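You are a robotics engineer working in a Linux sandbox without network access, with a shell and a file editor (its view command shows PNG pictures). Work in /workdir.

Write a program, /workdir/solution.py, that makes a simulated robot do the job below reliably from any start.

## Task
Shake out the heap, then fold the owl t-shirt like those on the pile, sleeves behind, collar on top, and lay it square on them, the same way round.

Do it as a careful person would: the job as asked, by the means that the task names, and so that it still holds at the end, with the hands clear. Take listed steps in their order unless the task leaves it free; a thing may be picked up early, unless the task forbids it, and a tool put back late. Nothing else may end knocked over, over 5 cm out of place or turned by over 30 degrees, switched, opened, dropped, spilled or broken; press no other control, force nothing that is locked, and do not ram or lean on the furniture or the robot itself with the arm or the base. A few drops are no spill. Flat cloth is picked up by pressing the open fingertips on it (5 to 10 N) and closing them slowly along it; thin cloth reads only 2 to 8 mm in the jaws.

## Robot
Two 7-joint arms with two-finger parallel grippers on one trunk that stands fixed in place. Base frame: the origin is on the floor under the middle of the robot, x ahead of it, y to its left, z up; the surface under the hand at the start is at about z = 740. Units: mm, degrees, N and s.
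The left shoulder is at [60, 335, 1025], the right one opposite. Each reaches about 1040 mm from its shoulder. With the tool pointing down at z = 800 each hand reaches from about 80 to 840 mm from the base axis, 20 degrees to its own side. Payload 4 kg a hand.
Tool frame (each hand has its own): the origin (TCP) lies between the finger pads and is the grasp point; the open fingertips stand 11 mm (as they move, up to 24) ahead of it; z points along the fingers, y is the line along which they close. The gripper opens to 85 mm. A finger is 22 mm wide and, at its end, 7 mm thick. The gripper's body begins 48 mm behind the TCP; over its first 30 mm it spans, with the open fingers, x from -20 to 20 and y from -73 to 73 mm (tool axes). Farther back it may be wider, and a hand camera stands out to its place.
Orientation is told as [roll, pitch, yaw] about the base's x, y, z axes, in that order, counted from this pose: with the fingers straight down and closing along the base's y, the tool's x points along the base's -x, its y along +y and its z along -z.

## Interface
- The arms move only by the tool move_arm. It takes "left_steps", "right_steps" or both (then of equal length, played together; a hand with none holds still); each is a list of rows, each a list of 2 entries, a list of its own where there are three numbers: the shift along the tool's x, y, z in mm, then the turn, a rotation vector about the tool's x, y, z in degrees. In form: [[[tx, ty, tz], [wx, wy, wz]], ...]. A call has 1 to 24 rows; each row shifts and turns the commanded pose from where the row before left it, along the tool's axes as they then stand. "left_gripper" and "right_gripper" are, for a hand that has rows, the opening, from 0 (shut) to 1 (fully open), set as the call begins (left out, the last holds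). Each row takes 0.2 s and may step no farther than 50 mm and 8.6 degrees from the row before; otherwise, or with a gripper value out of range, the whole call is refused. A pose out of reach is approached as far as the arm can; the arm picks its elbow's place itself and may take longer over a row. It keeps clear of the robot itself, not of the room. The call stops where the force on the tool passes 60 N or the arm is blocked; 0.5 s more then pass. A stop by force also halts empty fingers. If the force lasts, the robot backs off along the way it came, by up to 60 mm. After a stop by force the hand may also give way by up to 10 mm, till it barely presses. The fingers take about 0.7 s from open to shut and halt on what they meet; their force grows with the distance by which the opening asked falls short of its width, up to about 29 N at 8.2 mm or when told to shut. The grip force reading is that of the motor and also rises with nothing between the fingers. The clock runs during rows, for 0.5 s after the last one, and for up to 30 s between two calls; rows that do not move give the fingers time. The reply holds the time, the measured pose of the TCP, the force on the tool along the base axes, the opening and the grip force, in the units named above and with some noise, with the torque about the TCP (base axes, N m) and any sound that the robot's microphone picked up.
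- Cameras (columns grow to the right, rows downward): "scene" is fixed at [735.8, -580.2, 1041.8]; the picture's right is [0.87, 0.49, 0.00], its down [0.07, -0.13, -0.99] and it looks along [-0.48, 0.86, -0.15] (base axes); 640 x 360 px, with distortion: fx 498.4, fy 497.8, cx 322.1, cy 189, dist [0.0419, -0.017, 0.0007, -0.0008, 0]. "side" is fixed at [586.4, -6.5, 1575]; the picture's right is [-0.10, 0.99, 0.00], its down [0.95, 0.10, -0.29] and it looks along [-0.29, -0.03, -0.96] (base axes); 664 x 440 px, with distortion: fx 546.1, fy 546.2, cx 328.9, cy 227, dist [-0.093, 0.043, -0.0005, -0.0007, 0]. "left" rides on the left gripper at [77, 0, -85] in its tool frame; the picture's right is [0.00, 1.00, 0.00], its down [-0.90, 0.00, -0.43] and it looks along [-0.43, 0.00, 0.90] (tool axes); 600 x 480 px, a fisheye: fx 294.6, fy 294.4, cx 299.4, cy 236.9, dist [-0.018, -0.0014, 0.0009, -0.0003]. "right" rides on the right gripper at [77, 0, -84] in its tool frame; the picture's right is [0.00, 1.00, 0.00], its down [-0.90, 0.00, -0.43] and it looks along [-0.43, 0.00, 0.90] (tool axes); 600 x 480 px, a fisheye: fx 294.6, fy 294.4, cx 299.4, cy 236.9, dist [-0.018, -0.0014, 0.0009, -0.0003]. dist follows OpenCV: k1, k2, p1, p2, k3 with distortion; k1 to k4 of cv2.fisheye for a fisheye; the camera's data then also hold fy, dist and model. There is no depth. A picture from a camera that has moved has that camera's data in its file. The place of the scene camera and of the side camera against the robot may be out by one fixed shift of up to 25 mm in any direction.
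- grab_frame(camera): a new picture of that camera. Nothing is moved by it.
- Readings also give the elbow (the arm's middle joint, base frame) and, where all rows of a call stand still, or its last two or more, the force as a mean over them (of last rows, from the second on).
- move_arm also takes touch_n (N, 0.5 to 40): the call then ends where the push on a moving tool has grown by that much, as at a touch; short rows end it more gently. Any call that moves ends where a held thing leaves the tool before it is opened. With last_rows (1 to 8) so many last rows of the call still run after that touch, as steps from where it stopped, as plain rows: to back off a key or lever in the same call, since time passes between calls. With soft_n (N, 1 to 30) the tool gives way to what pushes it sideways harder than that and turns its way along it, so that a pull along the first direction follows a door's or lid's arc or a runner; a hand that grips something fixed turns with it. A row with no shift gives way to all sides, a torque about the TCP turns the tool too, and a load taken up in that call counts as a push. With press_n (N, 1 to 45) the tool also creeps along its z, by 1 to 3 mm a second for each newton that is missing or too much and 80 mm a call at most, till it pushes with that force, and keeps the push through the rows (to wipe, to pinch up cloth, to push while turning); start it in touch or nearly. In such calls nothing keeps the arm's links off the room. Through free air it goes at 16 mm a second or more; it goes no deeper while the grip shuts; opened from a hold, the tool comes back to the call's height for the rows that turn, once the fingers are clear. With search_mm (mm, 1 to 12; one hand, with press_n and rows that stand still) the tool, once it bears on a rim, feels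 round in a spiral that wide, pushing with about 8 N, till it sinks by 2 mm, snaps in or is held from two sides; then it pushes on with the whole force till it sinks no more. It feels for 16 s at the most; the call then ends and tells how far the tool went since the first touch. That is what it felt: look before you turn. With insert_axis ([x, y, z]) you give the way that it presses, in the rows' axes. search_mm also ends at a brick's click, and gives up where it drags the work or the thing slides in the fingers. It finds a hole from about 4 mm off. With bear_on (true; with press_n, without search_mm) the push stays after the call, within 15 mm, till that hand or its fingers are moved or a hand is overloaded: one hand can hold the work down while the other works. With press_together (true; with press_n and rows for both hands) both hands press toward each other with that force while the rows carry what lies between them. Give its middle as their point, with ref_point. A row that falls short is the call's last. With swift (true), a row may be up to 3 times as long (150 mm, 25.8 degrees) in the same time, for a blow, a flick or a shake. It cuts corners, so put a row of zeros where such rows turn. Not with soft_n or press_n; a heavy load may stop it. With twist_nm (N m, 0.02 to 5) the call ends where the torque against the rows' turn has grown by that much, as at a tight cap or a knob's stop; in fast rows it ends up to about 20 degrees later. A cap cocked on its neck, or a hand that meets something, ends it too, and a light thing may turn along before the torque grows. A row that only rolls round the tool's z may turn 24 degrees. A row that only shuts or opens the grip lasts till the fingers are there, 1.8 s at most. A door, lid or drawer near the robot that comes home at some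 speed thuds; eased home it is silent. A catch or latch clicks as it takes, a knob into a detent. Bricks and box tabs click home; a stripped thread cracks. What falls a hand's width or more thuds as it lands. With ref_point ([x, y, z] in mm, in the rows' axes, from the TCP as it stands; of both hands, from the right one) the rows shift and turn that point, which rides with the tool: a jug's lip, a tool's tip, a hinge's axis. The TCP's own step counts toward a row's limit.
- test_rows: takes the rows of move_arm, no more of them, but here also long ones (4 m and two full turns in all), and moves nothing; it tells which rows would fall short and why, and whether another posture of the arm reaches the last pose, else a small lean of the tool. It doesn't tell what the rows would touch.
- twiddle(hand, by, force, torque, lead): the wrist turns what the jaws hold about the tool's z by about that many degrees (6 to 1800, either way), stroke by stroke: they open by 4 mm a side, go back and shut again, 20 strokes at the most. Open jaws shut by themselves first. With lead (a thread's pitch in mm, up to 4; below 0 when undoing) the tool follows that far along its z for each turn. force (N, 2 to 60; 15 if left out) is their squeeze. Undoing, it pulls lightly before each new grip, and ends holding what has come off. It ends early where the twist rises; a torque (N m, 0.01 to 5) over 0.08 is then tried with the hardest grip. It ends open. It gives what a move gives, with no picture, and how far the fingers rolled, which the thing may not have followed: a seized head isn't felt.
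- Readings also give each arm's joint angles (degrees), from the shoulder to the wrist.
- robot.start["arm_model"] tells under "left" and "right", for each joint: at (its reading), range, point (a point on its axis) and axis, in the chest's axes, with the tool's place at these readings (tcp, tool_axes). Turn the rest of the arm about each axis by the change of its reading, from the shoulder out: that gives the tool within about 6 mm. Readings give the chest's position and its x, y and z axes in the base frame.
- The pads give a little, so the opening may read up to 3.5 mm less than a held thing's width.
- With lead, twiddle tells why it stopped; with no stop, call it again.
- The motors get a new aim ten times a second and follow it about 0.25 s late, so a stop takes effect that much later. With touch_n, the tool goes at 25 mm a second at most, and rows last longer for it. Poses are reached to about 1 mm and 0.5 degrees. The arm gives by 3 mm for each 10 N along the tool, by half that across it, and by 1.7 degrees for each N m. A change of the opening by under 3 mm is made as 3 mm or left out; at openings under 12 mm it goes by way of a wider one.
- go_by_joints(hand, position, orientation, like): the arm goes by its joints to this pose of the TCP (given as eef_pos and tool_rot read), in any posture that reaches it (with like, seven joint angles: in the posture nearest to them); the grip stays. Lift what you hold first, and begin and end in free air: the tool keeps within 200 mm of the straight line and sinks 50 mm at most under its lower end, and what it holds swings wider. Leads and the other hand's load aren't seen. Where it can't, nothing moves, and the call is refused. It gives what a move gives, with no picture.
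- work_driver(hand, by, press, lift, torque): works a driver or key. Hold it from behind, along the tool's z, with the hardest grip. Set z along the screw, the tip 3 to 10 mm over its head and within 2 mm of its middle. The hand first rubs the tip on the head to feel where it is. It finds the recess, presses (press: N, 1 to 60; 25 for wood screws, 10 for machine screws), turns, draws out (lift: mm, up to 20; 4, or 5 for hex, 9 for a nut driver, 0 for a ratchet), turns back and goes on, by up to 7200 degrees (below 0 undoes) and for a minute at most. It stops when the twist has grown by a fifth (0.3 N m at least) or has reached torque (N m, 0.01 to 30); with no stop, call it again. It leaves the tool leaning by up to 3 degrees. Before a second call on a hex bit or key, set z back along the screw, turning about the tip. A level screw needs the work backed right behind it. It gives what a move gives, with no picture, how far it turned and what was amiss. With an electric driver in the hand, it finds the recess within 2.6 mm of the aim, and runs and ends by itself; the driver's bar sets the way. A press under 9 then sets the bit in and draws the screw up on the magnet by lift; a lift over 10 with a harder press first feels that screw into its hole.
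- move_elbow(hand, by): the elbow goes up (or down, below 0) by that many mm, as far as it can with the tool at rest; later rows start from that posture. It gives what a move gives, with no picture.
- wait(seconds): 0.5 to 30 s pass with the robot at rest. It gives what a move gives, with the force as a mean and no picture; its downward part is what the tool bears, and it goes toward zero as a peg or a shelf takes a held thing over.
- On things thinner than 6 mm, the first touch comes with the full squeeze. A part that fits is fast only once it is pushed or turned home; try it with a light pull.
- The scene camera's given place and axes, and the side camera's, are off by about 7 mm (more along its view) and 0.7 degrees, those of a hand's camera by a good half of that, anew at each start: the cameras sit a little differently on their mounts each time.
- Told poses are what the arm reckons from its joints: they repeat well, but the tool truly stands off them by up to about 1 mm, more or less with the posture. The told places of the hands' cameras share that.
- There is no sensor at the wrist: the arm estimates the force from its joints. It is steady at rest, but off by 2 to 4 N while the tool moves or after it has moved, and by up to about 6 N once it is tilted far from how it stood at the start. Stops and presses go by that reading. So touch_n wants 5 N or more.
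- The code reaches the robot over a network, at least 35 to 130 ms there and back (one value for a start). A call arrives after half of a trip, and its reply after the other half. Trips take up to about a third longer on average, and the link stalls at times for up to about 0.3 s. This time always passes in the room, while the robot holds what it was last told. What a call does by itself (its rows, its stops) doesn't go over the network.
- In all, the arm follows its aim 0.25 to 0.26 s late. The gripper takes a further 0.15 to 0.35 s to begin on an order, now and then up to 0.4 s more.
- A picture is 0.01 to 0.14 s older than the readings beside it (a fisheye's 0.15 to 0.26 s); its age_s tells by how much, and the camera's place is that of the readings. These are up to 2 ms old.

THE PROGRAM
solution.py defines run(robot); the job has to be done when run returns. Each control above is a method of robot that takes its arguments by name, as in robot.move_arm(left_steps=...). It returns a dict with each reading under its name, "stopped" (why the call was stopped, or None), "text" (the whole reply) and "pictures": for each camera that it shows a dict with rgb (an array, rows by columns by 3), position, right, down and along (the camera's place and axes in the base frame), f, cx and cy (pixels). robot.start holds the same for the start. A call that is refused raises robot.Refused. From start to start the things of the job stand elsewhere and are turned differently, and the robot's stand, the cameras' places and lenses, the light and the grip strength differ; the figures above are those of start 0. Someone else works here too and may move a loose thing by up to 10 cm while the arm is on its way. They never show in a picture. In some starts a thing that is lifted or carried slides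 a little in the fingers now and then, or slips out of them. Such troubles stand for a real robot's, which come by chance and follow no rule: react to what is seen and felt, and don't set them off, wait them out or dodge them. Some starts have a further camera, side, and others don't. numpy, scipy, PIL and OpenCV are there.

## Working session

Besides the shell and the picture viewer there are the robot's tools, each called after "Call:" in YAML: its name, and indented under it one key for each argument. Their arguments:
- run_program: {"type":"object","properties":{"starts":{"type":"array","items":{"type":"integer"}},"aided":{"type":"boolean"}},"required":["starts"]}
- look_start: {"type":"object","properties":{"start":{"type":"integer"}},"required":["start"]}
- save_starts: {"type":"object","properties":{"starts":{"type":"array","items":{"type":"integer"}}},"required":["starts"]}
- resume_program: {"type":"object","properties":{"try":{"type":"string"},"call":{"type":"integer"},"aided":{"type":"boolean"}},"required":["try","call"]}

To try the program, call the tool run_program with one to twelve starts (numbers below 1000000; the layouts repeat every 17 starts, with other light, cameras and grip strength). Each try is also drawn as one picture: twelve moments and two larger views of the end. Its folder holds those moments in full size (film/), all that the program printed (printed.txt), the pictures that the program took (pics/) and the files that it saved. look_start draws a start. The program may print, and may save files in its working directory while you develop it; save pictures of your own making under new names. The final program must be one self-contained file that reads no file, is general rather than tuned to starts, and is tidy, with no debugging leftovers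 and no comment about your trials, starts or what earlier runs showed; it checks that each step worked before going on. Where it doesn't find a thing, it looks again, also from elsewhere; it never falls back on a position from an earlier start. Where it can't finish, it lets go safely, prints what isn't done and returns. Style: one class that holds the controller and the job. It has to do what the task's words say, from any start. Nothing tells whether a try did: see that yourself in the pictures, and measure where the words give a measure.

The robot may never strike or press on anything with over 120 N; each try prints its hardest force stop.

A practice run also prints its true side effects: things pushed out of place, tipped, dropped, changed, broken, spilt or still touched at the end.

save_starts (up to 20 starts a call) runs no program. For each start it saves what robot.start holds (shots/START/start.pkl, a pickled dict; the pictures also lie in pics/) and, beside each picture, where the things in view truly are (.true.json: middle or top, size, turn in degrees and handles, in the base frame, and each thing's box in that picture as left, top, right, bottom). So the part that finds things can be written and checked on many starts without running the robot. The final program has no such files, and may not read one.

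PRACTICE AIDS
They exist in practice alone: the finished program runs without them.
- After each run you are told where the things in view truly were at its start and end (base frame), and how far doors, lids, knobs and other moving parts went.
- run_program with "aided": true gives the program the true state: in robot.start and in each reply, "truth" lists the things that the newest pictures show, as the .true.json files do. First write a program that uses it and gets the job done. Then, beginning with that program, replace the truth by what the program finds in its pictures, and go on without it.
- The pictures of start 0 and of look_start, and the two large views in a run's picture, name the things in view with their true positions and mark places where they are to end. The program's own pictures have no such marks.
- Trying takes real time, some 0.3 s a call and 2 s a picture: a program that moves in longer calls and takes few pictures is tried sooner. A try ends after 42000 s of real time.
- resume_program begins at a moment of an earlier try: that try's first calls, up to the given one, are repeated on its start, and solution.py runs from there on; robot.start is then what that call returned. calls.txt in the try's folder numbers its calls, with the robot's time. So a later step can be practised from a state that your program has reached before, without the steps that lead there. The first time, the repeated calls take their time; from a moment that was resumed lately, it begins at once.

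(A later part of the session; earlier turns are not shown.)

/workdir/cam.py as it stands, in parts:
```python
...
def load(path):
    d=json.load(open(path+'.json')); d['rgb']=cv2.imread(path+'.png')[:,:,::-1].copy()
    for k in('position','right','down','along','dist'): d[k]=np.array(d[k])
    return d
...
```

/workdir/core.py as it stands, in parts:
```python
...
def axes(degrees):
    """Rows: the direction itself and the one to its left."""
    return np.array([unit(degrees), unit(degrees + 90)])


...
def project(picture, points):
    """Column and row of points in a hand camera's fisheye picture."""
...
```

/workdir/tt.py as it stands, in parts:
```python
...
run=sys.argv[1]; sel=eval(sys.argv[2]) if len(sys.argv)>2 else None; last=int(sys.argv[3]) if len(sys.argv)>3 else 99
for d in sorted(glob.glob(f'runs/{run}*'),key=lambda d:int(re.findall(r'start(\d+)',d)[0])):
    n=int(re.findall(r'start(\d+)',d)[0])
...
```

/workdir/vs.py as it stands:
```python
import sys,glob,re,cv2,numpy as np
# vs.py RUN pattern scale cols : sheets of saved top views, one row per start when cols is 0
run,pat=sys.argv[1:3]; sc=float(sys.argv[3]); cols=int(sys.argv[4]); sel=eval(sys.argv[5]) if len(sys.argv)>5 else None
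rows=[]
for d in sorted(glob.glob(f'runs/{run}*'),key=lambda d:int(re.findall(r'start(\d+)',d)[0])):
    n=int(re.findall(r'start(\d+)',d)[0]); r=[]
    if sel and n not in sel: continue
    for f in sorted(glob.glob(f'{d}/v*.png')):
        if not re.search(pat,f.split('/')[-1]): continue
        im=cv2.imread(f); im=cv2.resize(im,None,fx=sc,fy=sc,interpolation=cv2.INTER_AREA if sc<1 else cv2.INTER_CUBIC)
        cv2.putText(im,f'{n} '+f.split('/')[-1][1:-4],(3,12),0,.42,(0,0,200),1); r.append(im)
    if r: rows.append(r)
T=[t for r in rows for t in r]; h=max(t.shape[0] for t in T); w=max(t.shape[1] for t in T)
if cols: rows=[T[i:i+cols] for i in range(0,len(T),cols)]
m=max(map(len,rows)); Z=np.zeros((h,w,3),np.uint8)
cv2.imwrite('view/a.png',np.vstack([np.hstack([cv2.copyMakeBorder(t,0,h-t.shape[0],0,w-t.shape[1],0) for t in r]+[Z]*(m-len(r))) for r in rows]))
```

```bash
cd /workdir; for d in runs/013_start*; do echo "== $d"; grep -E 'VARI|SETB|PUTD|# strip|# packet|# hem|UNW|END|# box|! [^s]|Error|Traceback' $d/printed.txt | cut -c1-190; done; python vs.py 013 'end|relay' 0.8 8
```

```text
== runs/013_start18
VARIANT 11 (19, 4, 26) (0, 0, 1)
   # hem 80 ([660.0, -214.0], -128.0) False None area 27692
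   # hem 7 ([632.0, 49.0], -92.0) True None area 95112
   # hem 11 ([716.0, -81.0], -174.0) False None area 91724
   # hem 9 ([862.0, -89.0], -180.0) False 430.3 area 137448
   # strip ([445.0, -84.0], 180.0) [89, 92, 94, 89, 98] [-78, -90, -92, -94, -92] len 431 collar [0.0, 2.5]
   # packet ([442.0, -81.0], 180.0) [95, 91, 97, 99] [-99, -95, -93, -91] len 216 collar [-0.2, 5.7]
   END hem [[69, 80], [33, -112]] cuffs [[50, -46], [18, 68]] neck [121, -4] box [[-113, -92], [104, -111], [114, 96], [-90, 100]] top 823.0
   # hem 77 ([595.0, -160.0], 60.0) False None area 32436
   # hem 57 ([673.0, -111.0], -142.0) False None area 52120
   # hem 12 ([604.0, -267.0], 86.0) True None area 99536
   # hem 5 ([726.0, -62.0], -178.0) False None area 97192
   # hem 8 ([865.0, -82.0], -178.0) False 428.6 area 139292
== runs/013_start19
VARIANT 14 (19, 4, 26) (0, 0, 0)
   # hem 76 ([541.0, 241.0], -120.0) False None area 28372
   # hem 9 ([447.0, 69.0], 70.0) False None area 95696
   # hem 16 ([725.0, 150.0], 174.0) False 426.9 area 136940
   # strip ([312.0, 193.0], 173.6) [88, 91, 94, 93, 98] [-84, -92, -94, -93, -98] len 431 collar [-0.0, 8.6]
   # packet ([316.0, 192.0], 173.6) [91, 93, 99, 102] [-98, -95, -95, -96] len 238 collar [-3.5, 11.4]
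   END hem [[41, 71], [32, -74]] cuffs [[31, 9], [34, 69]] neck [113, -10] box [[-129, -80], [100, -97], [105, 98], [-116, 98]] top 821.0
   # box [-5.4, 5.1] -3.4 246.2 200.4
   END hem [[60, 97], [77, -60]] cuffs [[57, 1], [63, 101]] neck [122, -4] box [[-103, -91], [115, -102], [89, 147], [-101, 88]] top 820.0
== runs/013_start20
VARIANT 12 (19, 4, 26) (0, 0, 0)
   # hem 78 ([670.0, 10.0], -140.0) False None area 29008
   PUTDOWN Setback('there is no cloth in the right hand')
   # hem 78 ([687.0, -11.0], -160.0) False None area 29168
   # hem 25 ([689.0, 150.0], 172.0) False None area 79856
   # hem 7 ([637.0, -66.0], 88.0) False None area 124724
   # hem 24 ([828.0, 112.0], 170.0) False 411.7 area 129804
   # strip ([422.0, 165.0], 172.5) [125, 110, 83, 90, 101] [-80, -91, -94, -92, -93] len 427 collar [0.0, 2.8]
   # packet ([427.0, 161.0], 172.5) [96, 104, 107, 96] [-107, -102, -100, -95] len 232 collar [-1.1, 3.3]
   END hem [[56, 93], [2, -98]] cuffs [[58, -1], [59, -11]] neck [122, 15] box [[-99, -105], [122, -72], [103, 108], [-102, 105]] top 821.0
   # box [5.2, 13.4] 4.2 238.5 204.9
   END hem [[85, 93], [-5, -115]] cuffs [[76, -105], [95, 50]] neck [124, 36] box [[-121, -95], [131, -64], [105, 147], [-87, 105]] top 828.0
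== runs/013_start21
VARIANT 14 (19, 4, 26) (0, 0, 0)
   # hem 79 ([704.0, 346.0], -122.0) False None area 26944
   # hem 10 ([619.0, 229.0], 84.0) True None area 100356
   PUTDOWN Setback('there is no cloth in the right hand')
   # hem 10 ([619.0, 229.0], 84.0) True None area 100940
   PUTDOWN Setback('there is no cloth in the right hand')
   # hem 9 ([619.0, 230.0], 82.0) True None area 100316
   PUTDOWN Setback('there is no cloth in the right hand')
   # hem 10 ([619.0, 231.0], 80.0) True None area 100040
   PUTDOWN Setback('there is no cloth in the right hand')
   # hem 8 ([621.0, 232.0], 80.0) True None area 100640
   PUTDOWN Setback('there is no cloth in the right hand')
   # hem 9 ([624.0, 231.0], 80.0) True None area 100216
   PUTDOWN Setback('there is no cloth in the right hand')
   # hem 9 ([625.0, 233.0], 78.0) True None area 100172
   PUTDOWN Setback('there is no cloth in the right hand')
   # hem 9 ([628.0, 233.0], 78.0) True None area 99044
   PUTDOWN Setback('there is no cloth in the right hand')
   # hem 9 ([632.0, 233.0], 78.0) True None area 100320
   PUTDOWN Setback('there is no cloth in the right hand')
   # hem 10 ([632.0, 233.0], 78.0) True None area 100092
   PUTDOWN Setback('there is no cloth in the right hand')
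   # hem 10 ([632.0, 233.0], 78.0) True None area 100224
   PUTDOWN Setback('there is no cloth in the right hand')
SETBACK the shirt does not lie flat
== runs/013_start22
VARIANT 11 (19, 4, 26) (0, 0, 1)
   # hem 78 ([594.0, 6.0], -132.0) False None area 28288
   # hem 8 ([544.0, -94.0], 94.0) False None area 92108
   # hem 8 ([814.0, 13.0], -178.0) False 427.3 area 137296
   # strip ([396.0, 11.0], -179.9) [83, 91, 93, 96, 101] [-81, -90, -94, -97, -101] len 435 collar [0.1, 5.8]
   # packet ([405.0, 14.0], -179.9) [99, 97, 99, 97] [-91, -97, -101, -101] len 227 collar [-0.4, 1.6]
   END hem [[65, 51], [64, -33]] cuffs [[50, -27], [-7, 57]] neck [116, 13] box [[-116, 87], [-106, -98], [113, -85], [91, 116]] top 822.0
   # hem 64 ([599.0, 52.0], -118.0) False None area 36368
   # hem 49 ([737.0, 41.0], 160.0) True None area 83508
   # hem 39 ([444.0, 22.0], -12.0) True None area 82964
   # hem 31 ([397.0, -24.0], 2.0) False None area 77732
   # hem 41 ([760.0, -47.0], -160.0) False None area 90624
   # hem 11 ([805.0, -9.0], 178.0) False None area 130532
   # hem 12 ([808.0, -8.0], -180.0) False 421.6 area 128736
== runs/013_start23
VARIANT 4 (19, 4, 26) (0, 35, 0)
SETBACK no pile of owl shirts is to be seen
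== runs/013_start24
VARIANT 3 (15, 8, 22) (2, 35, 1)
   # hem 77 ([581.0, 75.0], -152.0) False None area 28664
   # hem 11 ([542.0, -49.0], 102.0) False None area 90856
   # hem 8 ([819.0, 32.0], -178.0) False 432.3 area 140212
   # strip ([396.0, 24.0], -179.5) [88, 93, 94, 95, 94] [-87, -91, -94, -95, -98] len 438 collar [-0.1, 4.3]
   # packet ([404.0, 27.0], -179.5) [98, 98, 98, 95] [-97, -96, -99, -99] len 222 collar [-0.6, 2.5]
   END hem [[59, 75], [58, -70]] cuffs [[26, -42], [65, 8]] neck [122, -10] box [[-97, 98], [-106, -101], [113, -98], [99, 100]] top 823.0
   # hem 70 ([551.0, -55.0], 68.0) False None area 26972
   # hem 27 ([668.0, 52.0], 148.0) True None area 83092
   # hem 76 ([570.0, 214.0], -138.0) False None area 91264
   # hem 48 ([347.0, 47.0], -2.0) False None area 106664
   # hem 73 ([476.0, 16.0], 70.0) False None area 75980
   # hem 24 ([424.0, 34.0], 2.0) True None area 103944
   # hem 33 ([717.0, 31.0], 176.0) False None area 109688
   # hem 19 ([830.0, 20.0], -178.0) False 408.3 area 131736
== runs/013_start25
VARIANT 5 (27, 5, 32) (1, 35, 0)
   # hem 78 ([486.0, -0.0], -128.0) False None area 28192
   # hem 9 ([404.0, -58.0], 80.0) False None area 88592
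   # hem 8 ([676.0, 42.0], -180.0) False 426.3 area 137340
   # strip ([263.0, 31.0], -177.2) [82, 88, 92, 96, 100] [-69, -84, -92, -96, -100] len 428 collar [0.1, 3.9]
   # packet ([274.0, 33.0], -177.2) [97, 98, 99, 97] [-92, -95, -101, -103] len 232 collar [-1.6, -2.2]
   END hem [[19, 37], [26, -32]] cuffs [[66, -49], [30, 48]] neck [119, -5] box [[-120, 69], [-110, -90], [116, -100], [91, 104]] top 824.0
   # box [-3.2, -1.8] 1.7 242.0 190.6
   END hem [[30, 28], [54, -40]] cuffs [[67, -81], [42, 32]] neck [120, -4] box [[-111, 72], [-87, -93], [111, -119], [115, 103]] top 825.0
== runs/013_start26
VARIANT 0 (19, 4, 26) (0, 0, 0)
   # hem 77 ([529.0, 51.0], -122.0) False None area 28564
   # hem 9 ([456.0, 17.0], 86.0) False None area 97436
   # hem 8 ([730.0, 126.0], -178.0) False 427.8 area 140404
   # strip ([312.0, 116.0], -177.9) [86, 95, 100, 99, 100] [-81, -93, -101, -100, -100] len 435 collar [0.0, 4.5]
   # packet ([317.0, 118.0], -177.9) [102, 101, 101, 96] [-100, -99, -103, -101] len 232 collar [-0.9, 1.6]
   END hem [[39, 40], [4, -108]] cuffs [[58, -41], [36, 48]] neck [120, -8] box [[-119, -102], [105, -109], [98, 103], [-107, 95]] top 822.0
   # box [-1.2, -5.7] -0.8 240.9 211.4
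   END hem [[64, 53], [56, -96]] cuffs [[83, -70], [62, 58]] neck [125, 10] box [[-89, -86], [122, -115], [106, 116], [-100, 90]] top 819.0
== runs/013_start28
VARIANT 5 (27, 5, 32) (1, 35, 0)
   # hem 78 ([543.0, -62.0], -124.0) False None area 28632
   # hem 8 ([405.0, -99.0], 94.0) False None area 97792
   # hem 9 ([676.0, 8.0], -180.0) False 434.4 area 139336
   # strip ([254.0, 8.0], -180.1) [79, 87, 91, 91, 101] [-77, -86, -91, -93, -98] len 438 collar [-0.2, 11.2]
   # packet ([260.0, 6.0], -180.1) [91, 92, 99, 102] [-95, -93, -98, -96] len 228 collar [-1.3, 10.1]
   END hem [[39, 28], [37, -28]] cuffs [[35, -49], [39, 13]] neck [121, -5] box [[-108, -86], [115, -93], [106, 96], [-108, 89]] top 822.0
   # box [-0.7, 4.4] 0.5 236.5 191.0
   END hem [[48, 21], [55, -19]] cuffs [[48, -41], [63, 11]] neck [122, -9] box [[-98, -90], [122, -99], [103, 111], [-104, 85]] top 820.0
== runs/013_start30
VARIANT 5 (27, 5, 32) (1, 35, 0)
   # hem 78 ([552.0, -36.0], -122.0) False None area 28264
   # hem 8 ([439.0, -32.0], 86.0) False None area 96212
   # hem 6 ([714.0, 67.0], -180.0) False 431.4 area 139216
   # strip ([300.0, 68.0], -179.8) [74, 87, 93, 93, 100] [-77, -88, -93, -94, -100] len 432 collar [-0.0, 5.9]
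   # packet ([304.0, 66.0], -179.8) [93, 93, 100, 104] [-97, -95, -98, -98] len 230 collar [-3.9, 7.9]
   END hem [[44, 53], [21, -46]] cuffs [[46, -31], [37, 22]] neck [121, -10] box [[-119, -91], [104, -106], [108, 99], [-116, 91]] top 820.0
   # box [-2.8, 1.8] -1.5 238.4 199.4
   END hem [[61, 40], [52, -51]] cuffs [[58, -38], [84, 33]] neck [124, -13] box [[-103, -98], [114, -108], [115, 106], [-103, 87]] top 823.0
== runs/013_start32
VARIANT 11 (19, 4, 26) (0, 0, 1)
   # hem 76 ([527.0, -116.0], -140.0) False None area 28992
   # hem 12 ([409.0, -96.0], 80.0) False None area 98904
   # hem 7 ([680.0, -12.0], -180.0) False 431.3 area 138328
   # strip ([261.0, -1.0], 178.6) [88, 94, 95, 98, 103] [-80, -89, -97, -99, -101] len 434 collar [-0.0, 3.9]
   # packet ([271.0, -4.0], 178.6) [98, 100, 101, 99] [-97, -98, -103, -100] len 233 collar [-0.1, -0.8]
   # UNWIND left [30.5, 45.2, -73.0, 42.0, -138.6, -90.4, 104.3] [-28.2, 18.4, -0.1, 83.5, 0.0, 78.0, 0.8] None
   END hem [[48, 54], [34, -71]] cuffs [[38, -13], [23, 69]] neck [121, 7] box [[-107, -100], [112, -97], [92, 107], [-115, 89]] top 820.0
   # hem 76 ([420.0, 111.0], -66.0) False 169.4 area 35976
   # hem 34 ([287.0, 37.0], 64.0) False None area 68200
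   # hem 18 ([510.0, 191.0], -92.0) False None area 112148
   # hem 7 ([674.0, -7.0], -180.0) False 433.0 area 140012
```

View /workdir/view/a.png

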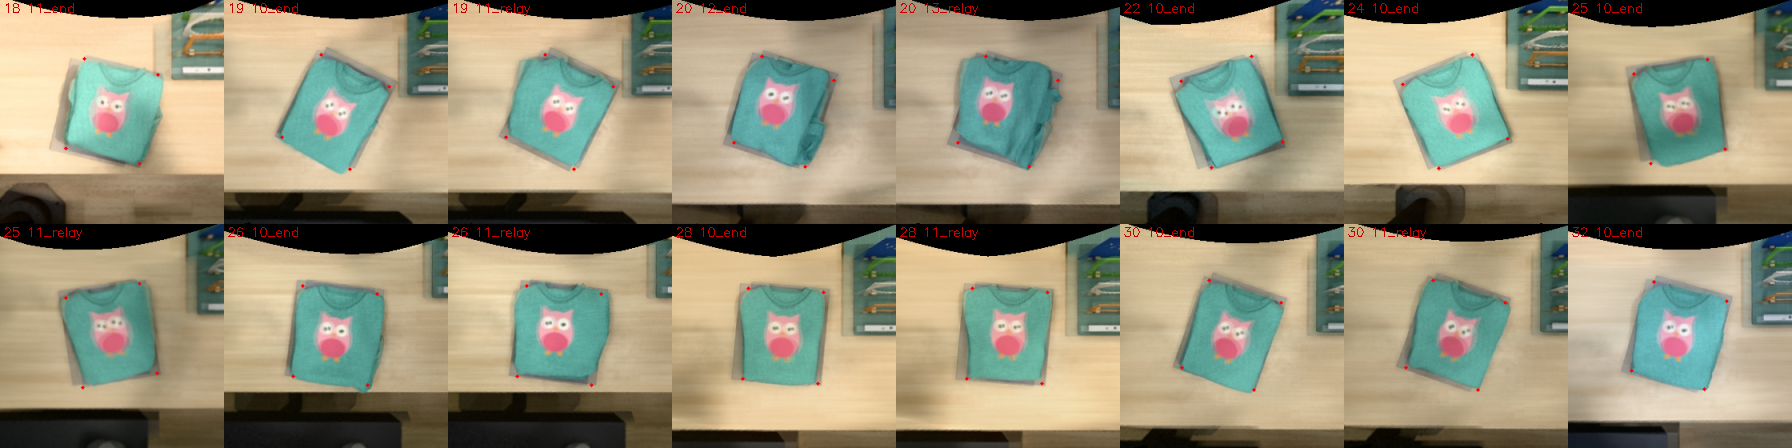

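```bash
cd /workdir && cat > ends.py <<'EOF'
import cv2,numpy as np,glob,sys,re,pickle
from job import *
# ends.py RUN [tag] [starts]: close-ups of the pile from the four result pictures
run=sys.argv[1]; tag=sys.argv[2] if len(sys.argv)>2 else 'end'; sel=eval(sys.argv[3]) if len(sys.argv)>3 else None; rows=[]
for f in sorted(glob.glob(f'runs/{run}_start*/{tag}.pkl'),key=lambda f:(int(re.findall(r'start(\d+)',f)[0]),f)):
    n=int(re.findall(r'start(\d+)',f)[0])
    if sel and n not in sel: continue
    pics,pile,_=pickle.load(open(f,'rb')); r=[]
    for p in (pics[0],pics[-1]):
        a,b=np.meshgrid(np.arange(150,-150,-1.0),np.arange(140,-140,-1.0),indexing='ij'); P=pile.frame.origin+np.dstack([a,b])@axes(pile.frame.heading)
        u,v=project(p,np.dstack([P,np.full(a.shape,pile.top+15)])); im=cv2.remap(p['rgb'],u.astype(np.float32),v.astype(np.float32),cv2.INTER_CUBIC)[:,:,::-1].copy()
        cv2.putText(im,f.split('/')[1].replace('_start','/')+' '+f.split('/')[2][:-4],(4,14),0,.5,(0,0,200),1); r.append(im)
    rows.append(np.hstack(r))
while len(rows)>3 and len(rows)%3: rows.append(rows[0]*0)
cv2.imwrite('view/a.png',np.vstack([np.hstack(rows[k:k+3]) for k in range(0,len(rows),3)]))
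EOF
python ends.py 013; grep -E "real=|plan|SETB" runs/013_start23/printed.txt | cut -c1-230; grep -E "real=|plan|SETB|PUTD" runs/013_start21/printed.txt | sed -n '22,36p' | cut -c1-250; ls runs/013_start23/pics runs/013_start21 | head -40
```

```text
survey>look>travel>move t=5.5 real=3 | l [487, 409, 1153, 180, 3, -20] F[-1.2, 0.6, 0.6] w85.0 j1 -16 j2 20 j6 105 e-2 | r [510, 109, 1153, 180, 0, 20] F[0.0, 0.5, -0.2] w85.0 j1 44 j2 39 j6 102 e-2
run>survey>look>stay t=6.2 real=4 | l [487, 409, 1153, 180, 3, -20] F[-1.2, 0.7, 0.6] w85.0 j1 -16 j2 20 j6 105 e-2 | r [510, 109, 1153, 180, 0, 20] F[0.0, 0.5, -0.1] w85.0 j1 44 j2 39 j6 102 e-1
survey>look>travel>move t=10.5 real=10 | l [511, 210, 1154, 180, 0, -20] F[0.8, 0.9, 1.2] w85.0 j1 6 j2 19 j6 98 e-0 | r [509, -91, 1153, 180, 0, 20] F[1.5, 0.3, 1.3] w85.0 j1 35 j2 23 j6 98 e-5
run>survey>look>stay t=12.0 real=11 | l [511, 210, 1154, 180, 0, -20] F[0.7, 0.9, 1.2] w85.0 j1 6 j2 19 j6 98 e-0 | r [509, -91, 1153, 180, 0, 20] F[1.4, 0.3, 1.3] w85.0 j1 35 j2 23 j6 98 e-5
survey>look>travel>move t=15.9 real=15 | l [465, 543, 1169, 180, 6, -11] F[-0.6, 0.2, -0.5] w85.0 j1 -26 j2 22 j6 108 e-3 | r [488, 245, 1127, 180, 3, 29] F[0.3, 0.5, 0.1] w85.0 j1 54 j2 42 j6 85 e-1
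run>survey>look>stay t=17.4 real=16 | l [465, 544, 1169, 180, 6, -11] F[-0.2, 0.6, 0.0] w85.0 j1 -26 j2 22 j6 108 e-3 | r [488, 246, 1125, 180, 3, 29] F[0.3, 0.9, 0.6] w85.0 j1 54 j2 42 j6 85 e-1
SETBACK no pile of owl shirts is to be seen
spread>shake_out>let_go>move t=49.3 real=314 | r [377, 546, 849, 100, 6, 46] F[-0.6, 0.7, -0.1] w23.6 j1 72 j2 71 j6 36 e-0 | l [903, 453, 851, 55, 30, -13] F[0.1, 0.8, -1.1] w24.5 j1 -20 j2 71 j6 58 e-10
see_shirt>look>travel>move t=54.0 real=316 | l [542, 478, 1148, 180, 9, -20] F[1.2, 1.3, -1.3] w85.1 j1 -30 j2 27 j6 103 e-2 | r [566, 137, 1131, 180, 6, 26] F[-0.1, 0.4, 0.1] w85.1 j1 39 j2 40 j6 86 e1
spread>see_shirt>look>stay t=55.5 real=317 | l [542, 478, 1148, 180, 9, -20] F[1.2, 1.3, -1.3] w85.1 j1 -30 j2 27 j6 103 e-2 | r [566, 137, 1131, 180, 6, 26] F[0.1, 0.4, 0.1] w85.1 j1 39 j2 40 j6 86 e1
   plan cost 1202 cpu 0.4 {'left': [428, 558, 742, 239, 0, 0], 'right': [872, 451, 752, 218, 47, 37]}
   plan cost 1539 cpu 0.3 {'right': [428, 558, 751, 261, 9, 53], 'left': [872, 451, 748, 323, 24, -18]}
   plan cost 1590 cpu 0.3 {'left': [428, 558, 742, 239, 0, 0], 'right': [872, 451, 752, 263, 8, 60]}
   plan cost 1129 cpu 0.3 {'right': [428, 558, 752, 104, -14, 58], 'left': [872, 451, 748, 143, 24, -18]}
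shake_out>pinch>travel>move t=61.5 real=323 | l [871, 451, 857, 143, 27, -18] F[0.3, 0.2, -0.4] w40.3 j1 -20 j2 68 j6 63 e-5 | r [427, 559, 863, 104, -8, 68] F[0.1, -0.2, 1.2] w40.3 j1 54 j2 80 j6 38 e6
spread>shake_out>pinch>move t=63.2 real=324 | r [412, 536, 807, 104, -14, 58] F[0.2, 0.2, -0.6] w40.3 j1 55 j2 85 j6 48 e12 | l [873, 451, 802, 143, 24, -18] F[1.3, 0.2, 0.9] w40.3 j1 -19 j2 74 j6 64 e-5
run>spread>shake_out>pinch t=66.1 real=335 | r [410, 532, 759, 104, -14, 58] F[0.7, 0.9, 8.5] w40.3 j1 55 j2 88 j6 45 e9 | l [873, 450, 747, 143, 24, -18] F[0.1, 1.7, 1.0] w40.3 j1 -19 j2 77 j6 59 e-6
spread>shake_out>pinch>move t=66.8 real=341 | r [409, 532, 759, 104, -14, 58] F[0.4, 0.7, 6.7] w40.3 j1 55 j2 88 j6 46 e10 | l [873, 450, 746, 143, 24, -18] F[-0.6, 1.4, 2.0] w40.3 j1 -19 j2 78 j6 59 e-6
spread>shake_out>pinch>move t=67.6 real=348 | r [409, 532, 760, 104, -14, 58] F[0.6, 1.5, 6.3] w40.3 j1 54 j2 88 j6 46 e9 | l [873, 451, 746, 143, 24, -18] F[-1.6, 1.3, 4.7] w40.9 j1 -19 j2 78 j6 59 e-5
spread>shake_out>pinch>move t=68.4 real=354 | r [409, 532, 760, 104, -14, 58] F[1.0, 1.6, 6.3] w40.3 j1 54 j2 88 j6 46 e9 | l [873, 450, 746, 143, 24, -18] F[-2.1, 1.5, 5.7] w40.9 j1 -19 j2 78 j6 59 e-7
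spread>shake_out>pinch>stay t=70.1 real=370 | r [408, 531, 759, 104, -14, 58] F[0.7, 1.9, 5.5] w0.0 j1 54 j2 88 j6 46 e10 | l [873, 450, 748, 143, 24, -18] F[-1.5, -0.4, 6.8] w2.9 j1 -19 j2 78 j6 60 e-6
   PUTDOWN Setback('there is no cloth in the right hand')
runs/013_start21:
calls.txt
film
film.png
pics
printed.txt
solution.py
v01_spread.png
v02_spread.png
v03_spread.png
v04_spread.png
v05_spread.png
v06_spread.png
v07_spread.png
v08_spread.png
v09_spread.png
v10_spread.png
v11_spread.png
v12_spread.png

runs/013_start23/pics:
000_left.json
000_left.png
000_right.json
000_right.png
000_scene.json
000_scene.png
000_side.json
000_side.png
004_left.json
004_left.png
005_right.json
005_right.png
009_left.json
009_left.png
010_right.json
010_right.png
014_left.json
014_left.png
015_right.json
```

View /workdir/view/a.png

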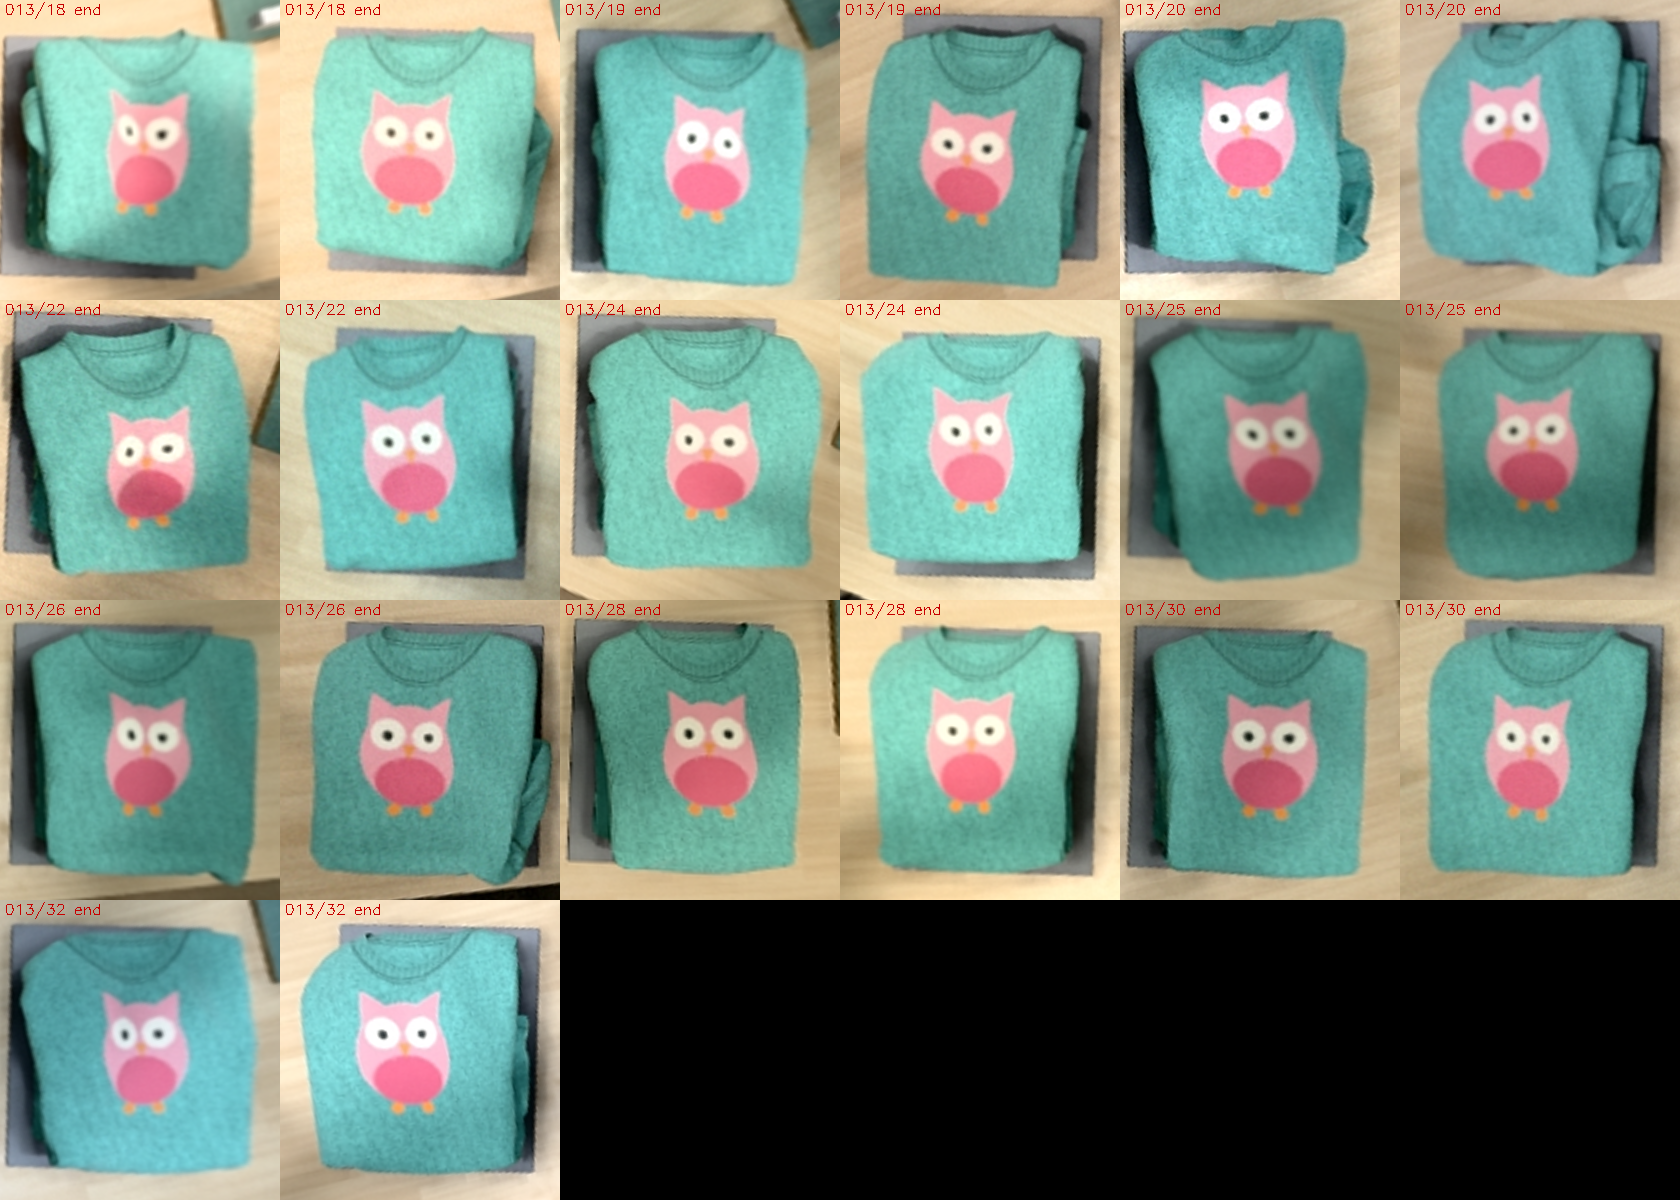

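```bash
cd /workdir && wc -l *.py && cat core.py arm.py
```

```text
    73 arm.py
    20 cam.py
   191 core.py
    67 dev.py
    15 ends.py
    55 fake.py
   535 job.py
   405 job_010.py
   361 job_old.py
   111 lib.py
    15 m2.py
    12 m3.py
    12 m4.py
    19 mont.py
    15 orth.py
    12 sc.py
   155 see.py
    15 sheet.py
    24 solution.py
    26 stages.py
    17 t1.py
     9 t10.py
     7 t11.py
    16 t2.py
    14 t3.py
    10 t4.py
    20 t5.py
    14 t6.py
    28 t7.py
    13 t8.py
    24 t9.py
    12 tt.py
    16 vs.py
  2338 total
"""Shake out the owl t-shirt, fold it like those on the pile and lay it on them."""
import contextlib
import itertools

import cv2
import numpy as np
from scipy import ndimage
from scipy.optimize import least_squares
from scipy.spatial.transform import Rotation

HANDS = ("left", "right")
SHOULDER = {"left": np.array([60.0, 335.0, 1025.0]), "right": np.array([60.0, -335.0, 1025.0])}
UPPER_ARM, FOREARM, HAND = 421.0, 314.5, 310.0
TOOL_DOWN = np.diag([-1.0, 1.0, -1.0])
TABLE = 740.0

# The top view: a grid over the table, indexed [x, y].
CELL = 2.0
ORIGIN = np.array([100.0, -1000.0])
GRID = np.stack(np.meshgrid(np.arange(ORIGIN[0], 1250, CELL), np.arange(ORIGIN[1], 1100, CELL),
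                            indexing="ij"), -1).astype(np.float32)


def vec(*values):
    return np.array(values, float)


def unit(degrees):
    return vec(np.cos(np.radians(degrees)), np.sin(np.radians(degrees)))


def bearing(v):
    return float(np.degrees(np.arctan2(v[1], v[0])))


def length(v):
    return float(np.linalg.norm(v))


def wrap(angle, middle=0.0, period=360.0):
    return (angle - middle + period / 2) % period - period / 2 + middle


def axes(degrees):
    """Rows: the direction itself and the one to its left."""
    return np.array([unit(degrees), unit(degrees + 90)])


def tool_axes(pose):
    """A pose is [x, y, z, yaw, lean x, lean y]; the fingers point towards the lean."""
    lean, yaw = np.radians([[pose[5], -pose[4], 0.0], [0.0, 0.0, pose[3]]])
    return cv2.Rodrigues(lean)[0] @ cv2.Rodrigues(yaw)[0] @ TOOL_DOWN


def project(picture, points):
    """Column and row of points in a hand camera's fisheye picture."""
    d = points - picture["position"]
    x, y, z = d @ picture["right"], d @ picture["down"], d @ picture["along"]
    r = np.hypot(x, y) + 1e-9
    t = np.arctan2(r, z)
    k = picture["dist"]
    scale = t * np.polyval([k[3], k[2], k[1], k[0], 1.0], t * t) / r
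    return x * scale * picture["f"] + picture["cx"], y * scale * picture["fy"] + picture["cy"]


def top_view(picture, z):
    """The picture laid on the level z, and how far each cell can be trusted (0: not seen)."""
    u, v = project(picture, np.dstack([GRID, np.full(GRID.shape[:2], z, np.float32)]))
    rgb = cv2.remap(picture["rgb"], u.astype(np.float32), v.astype(np.float32), cv2.INTER_LINEAR)
    rows, columns = picture["rgb"].shape[:2]
    across, down = np.abs(u - picture["cx"]), v - picture["cy"]
    clear_of_fingers = np.maximum(28 - down, np.minimum(68 - across, 140 - down))
    margin = np.minimum.reduce([u, v, columns - 1 - u, rows - 1 - v, clear_of_fingers,
                                318 - np.hypot(across, down)])
    slant = np.linalg.norm(GRID - picture["position"][:2], axis=-1) / (picture["position"][2] - z)
    return rgb.astype(np.float32), np.clip(margin / 15, 0, 1) / (1 + slant ** 2) ** 1.5


def teal(rgb):
    r, g, b = np.moveaxis(rgb, -1, 0)
    return (g - r > 0.08 * (g + r) + 2) & (b > 0.65 * g) & (b < 1.3 * g)


def pink(rgb, depth=1.18):
    r, g, b = np.moveaxis(rgb, -1, 0)
    return (r > depth * g + 4) & (b > 0.95 * g) & (r > b)


def patches(mask, least):
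    """Connected parts of a mask with their holes filled, the largest first (least: mm2)."""
    outlines, _ = cv2.findContours(mask.astype(np.uint8), cv2.RETR_EXTERNAL, cv2.CHAIN_APPROX_NONE)
    outlines = [o for o in outlines if cv2.contourArea(o) * CELL ** 2 >= least]
    outlines.sort(key=cv2.contourArea, reverse=True)
    return [cv2.drawContours(np.zeros(mask.shape, np.uint8), [o], 0, 1, -1) > 0 for o in outlines]


def grow(mask, mm):
    size = 2 * int(round(abs(mm) / CELL)) + 1
    disc = cv2.getStructuringElement(cv2.MORPH_ELLIPSE, (size, size))
    return (cv2.dilate if mm > 0 else cv2.erode)(mask.astype(np.uint8), disc) > 0


def cloth(rgb):
    return grow(grow(grow(teal(rgb) | pink(rgb), 2), -6), 4)


def outline(mask):
    """The mask's rim as points 3 mm apart, anticlockwise."""
    rim = max(cv2.findContours(mask.astype(np.uint8), cv2.RETR_EXTERNAL, cv2.CHAIN_APPROX_NONE)[0], key=len)
    rim = ndimage.gaussian_filter1d(rim[:, 0, ::-1] * CELL + ORIGIN, 1.0, axis=0, mode="wrap")
    if cv2.contourArea(rim.astype(np.float32), oriented=True) < 0:
        rim = rim[::-1]
    rim = np.vstack([rim, rim[:1]])
    way = np.concatenate([[0], np.cumsum(np.linalg.norm(np.diff(rim, axis=0), axis=1))])
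    return np.stack([np.interp(np.arange(0, way[-1], 3.0), way, rim[:, i]) for i in (0, 1)], 1)


def owls(rgb):
    """Owl prints that lie open: their middles, and the bearings from belly to head."""
    found = []
    green, redness = teal(rgb), rgb[..., 0] / (rgb[..., 1] + 1)
    for patch in patches(grow(grow(pink(rgb), 16), -16), 4000):
        ring = grow(patch, 24) & ~grow(patch, 10)
        if green[ring].mean() > 0.6 and patch.sum() * CELL ** 2 < 12000:
            belly = patch & (redness >= np.percentile(redness[patch], 70))
            middle = GRID[patch].mean(0)
            found.append((middle, bearing(middle - GRID[belly].mean(0))))
    return found


def remount(picture, error):
    """The picture with its camera shifted (mm) and turned (degrees) along its own axes."""
    frame = np.array([picture["right"], picture["down"], picture["along"]])
    right, down, along = Rotation.from_rotvec(error[3:], degrees=True).as_matrix().T @ frame
    return dict(picture, position=picture["position"] + error[:3] @ frame, right=right, down=down, along=along)


def mount_errors(shots):
    """How each hand's camera sits on its mount: rays to the same feature have to meet."""
    sift, found = cv2.SIFT_create(2500, contrastThreshold=0.008), []
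    for _, picture in shots:
        rgb, weight = top_view(picture, TABLE + 20)
        gray = cv2.cvtColor(rgb.astype(np.uint8), cv2.COLOR_RGB2GRAY)
        keys, marks = sift.detectAndCompute(gray, grow(weight > 0.1, -8).astype(np.uint8))
        places = np.array([k.pt[::-1] for k in keys]).reshape(-1, 2) * CELL + ORIGIN
        rays = np.insert(places, 2, TABLE + 20, axis=1) - picture["position"]
        found.append((places, marks, rays @ np.array([picture[k] for k in ("right", "down", "along")]).T))
    pairs = []
    for i, j in itertools.combinations(range(len(shots)), 2):
        if min(len(found[i][0]), len(found[j][0])) > 1:
            good = [(m.queryIdx, m.trainIdx) for m, n in cv2.BFMatcher().knnMatch(found[i][1], found[j][1], 2)
                    if m.distance < 0.75 * n.distance
                    and length(found[i][0][m.queryIdx] - found[j][0][m.trainIdx]) < 60]
            if good:
                a, b = np.array(good).T
                pairs.append((i, j, found[i][2][a], found[j][2][b]))

    def misses(errors):
        cameras = [remount(picture, errors.reshape(2, 6)[HANDS.index(hand)]) for hand, picture in shots]
        frames = [np.array([c["right"], c["down"], c["along"]]) for c in cameras]
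        out = []
        for i, j, a, b in pairs:
            base = cameras[j]["position"] - cameras[i]["position"]
            a, b = a @ frames[i], b @ frames[j]
            normal = np.cross(base, a + b)
            out.append(np.sum((b - a) * normal, 1) / (np.linalg.norm(normal, axis=1) + 1e-9))
        return np.concatenate(out + [[]])

    spread, errors = np.tile([2.5, 2.5, 2.5, 0.25, 0.25, 0.25], 2), np.zeros(12)
    for slack in (12, 6, 3, 1.5, 1.5):
        weight = 0.5 / (1 + (misses(errors) / slack) ** 2)
        errors = least_squares(lambda e: np.concatenate([misses(e) * weight, e / spread]), errors).x
    return dict(zip(HANDS, errors.reshape(2, 6)))


def folded_box(mask, heading):
    """Middle, heading, length and width of a folded shirt whose collar points about this way."""
    rim = outline(mask)
    for _ in range(3):
        local = (rim - rim.mean(0)) @ axes(heading).T
        low, high = local.min(0), local.max(0)
        middle, half = (low + high) / 2, (high - low) / 2
        along, across = (local - middle).T
        sides = [(np.abs(along) < 0.6 * half[0]) & (sign * across > 0) for sign in (1, -1)]
        end = (np.abs(across) < 0.65 * half[1]) & (along < 0)
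        slopes = [np.polyfit(along[s], across[s], 1)[0] for s in sides] + [-np.polyfit(across[end], along[end], 1)[0]]
        heading += np.degrees(np.arctan(np.mean(slopes)))
    left, right = (np.median(across[s]) for s in sides)
    back, front = np.median(along[end]), along.max()
    centre = rim.mean(0) + (middle + vec(front + back, left + right) / 2) @ axes(heading)
    return centre, heading, front - back, left - right
from core import *

TIP = 24.0
LEANS = np.array(sorted(itertools.product(range(-72, 73, 3), repeat=2), key=length), float)
LEANS = LEANS[np.linalg.norm(LEANS, axis=1) <= 72]
TILTS = np.array(sorted(range(-60, 61, 2), key=abs), float)
# Balls that fill a hand: x, y, z in the tool's axes, and radius.
HAND_BALLS = np.array([[0, 0, 0, 18], [0, 42, -55, 24], [0, -42, -55, 24], [0, 0, -115, 48], [77, 0, -92, 32],
                       [0, 0, -180, 50], [0, 0, -245, 50], [0, 0, -310, 55]], float)


def pointing(lean):
    angle = np.radians(np.linalg.norm(lean, axis=-1, keepdims=True))
    return np.concatenate([np.radians(lean) * np.sinc(angle / np.pi), -np.cos(angle)], -1)


def arm_posture(hand, tip, fingers):
    """Elbow and wrist with the elbow up, and by how much the arm is overtaxed (mm)."""
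    wrist = tip - (HAND + TIP) * fingers - SHOULDER[hand]
    reach = np.linalg.norm(wrist, axis=-1, keepdims=True)
    out = wrist / reach
    up = vec(0, 0, 1) - out * out[..., 2:]
    up /= np.linalg.norm(up, axis=-1, keepdims=True) + 1e-9
    span = np.clip(reach, 250, 733)
    along = (UPPER_ARM ** 2 - FOREARM ** 2 + span ** 2) / (2 * span)
    elbow = out * along + up * np.sqrt(UPPER_ARM ** 2 - along ** 2)
    bend = np.degrees(np.arccos(np.clip(np.sum((out * span - elbow) * fingers, -1) / FOREARM, -1, 1)))
    strain = np.maximum(0, np.abs(reach[..., 0] - 497) - 217) + 5 * np.maximum(0, bend - 106)
    return elbow + SHOULDER[hand], wrist + SHOULDER[hand], strain


def eased(hand, pose, leans=LEANS, back=0.0):
    """The pose with the least added lean that the arm is at ease with; back: drawn back along the fingers."""
    leans = pose[4:] + leans
    fingers = pointing(leans)
    tips = pose[:3] - back * fingers
    best = np.argmin(arm_posture(hand, tips, fingers)[2] + np.arange(len(leans)) * 1e-5)
    return vec(*tips[best], pose[3], *leans[best])


def in_reach(hand, pose):
    """The pose, drawn towards the shoulder if the arm is too short for it."""
    wrist = pose[:3] - (HAND + TIP) * pointing(pose[4:]) - SHOULDER[hand]
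    excess = length(wrist[:2]) - np.sqrt(max(0.0, 726.0 ** 2 - wrist[2] ** 2))
    return pose - max(0.0, excess) * vec(*unit(bearing(wrist)), 0, 0, 0, 0)


def easy_yaw(hand, pose):
    """The yaw at which the wrist's last joint stands in the middle of its range."""
    return 180 + bearing(pose[:3] - (HAND + TIP) * pointing(pose[4:]) - SHOULDER[hand])


def turn_between(a, b):
    return np.degrees(np.arccos(np.clip((np.sum(tool_axes(a) * tool_axes(b)) - 1) / 2, -1, 1)))


def lifted_clear(pose):
    """The pose raised by as much as its lean brings a corner of the fingertips down."""
    return pose + vec(0, 0, np.abs(tool_axes(pose)[2, :2]) @ vec(11, 25), 0, 0, 0)


def arm_balls(hand, pose):
    frame = tool_axes(pose)
    elbow, wrist, _ = arm_posture(hand, pose[:3], frame[:, 2])
    links = np.vstack([np.linspace(SHOULDER[hand], elbow, 5)[1:], np.linspace(elbow, wrist, 4)[1:-1]])
    centres = np.vstack([pose[:3] + (HAND_BALLS[:, :3] - vec(0, 0, TIP)) @ frame.T, links])
    return np.column_stack([centres, np.concatenate([HAND_BALLS[:, 3], [55] * len(links)])])


def arm_gap(a, b):
    """The least gap between two arms, given as balls (moment, ball, x y z radius)."""
    a, b = a[..., :, None, :], b[..., None, :, :]
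    return float(np.min(np.linalg.norm(a[..., :3] - b[..., :3], axis=-1) - a[..., 3] - b[..., 3]))
```

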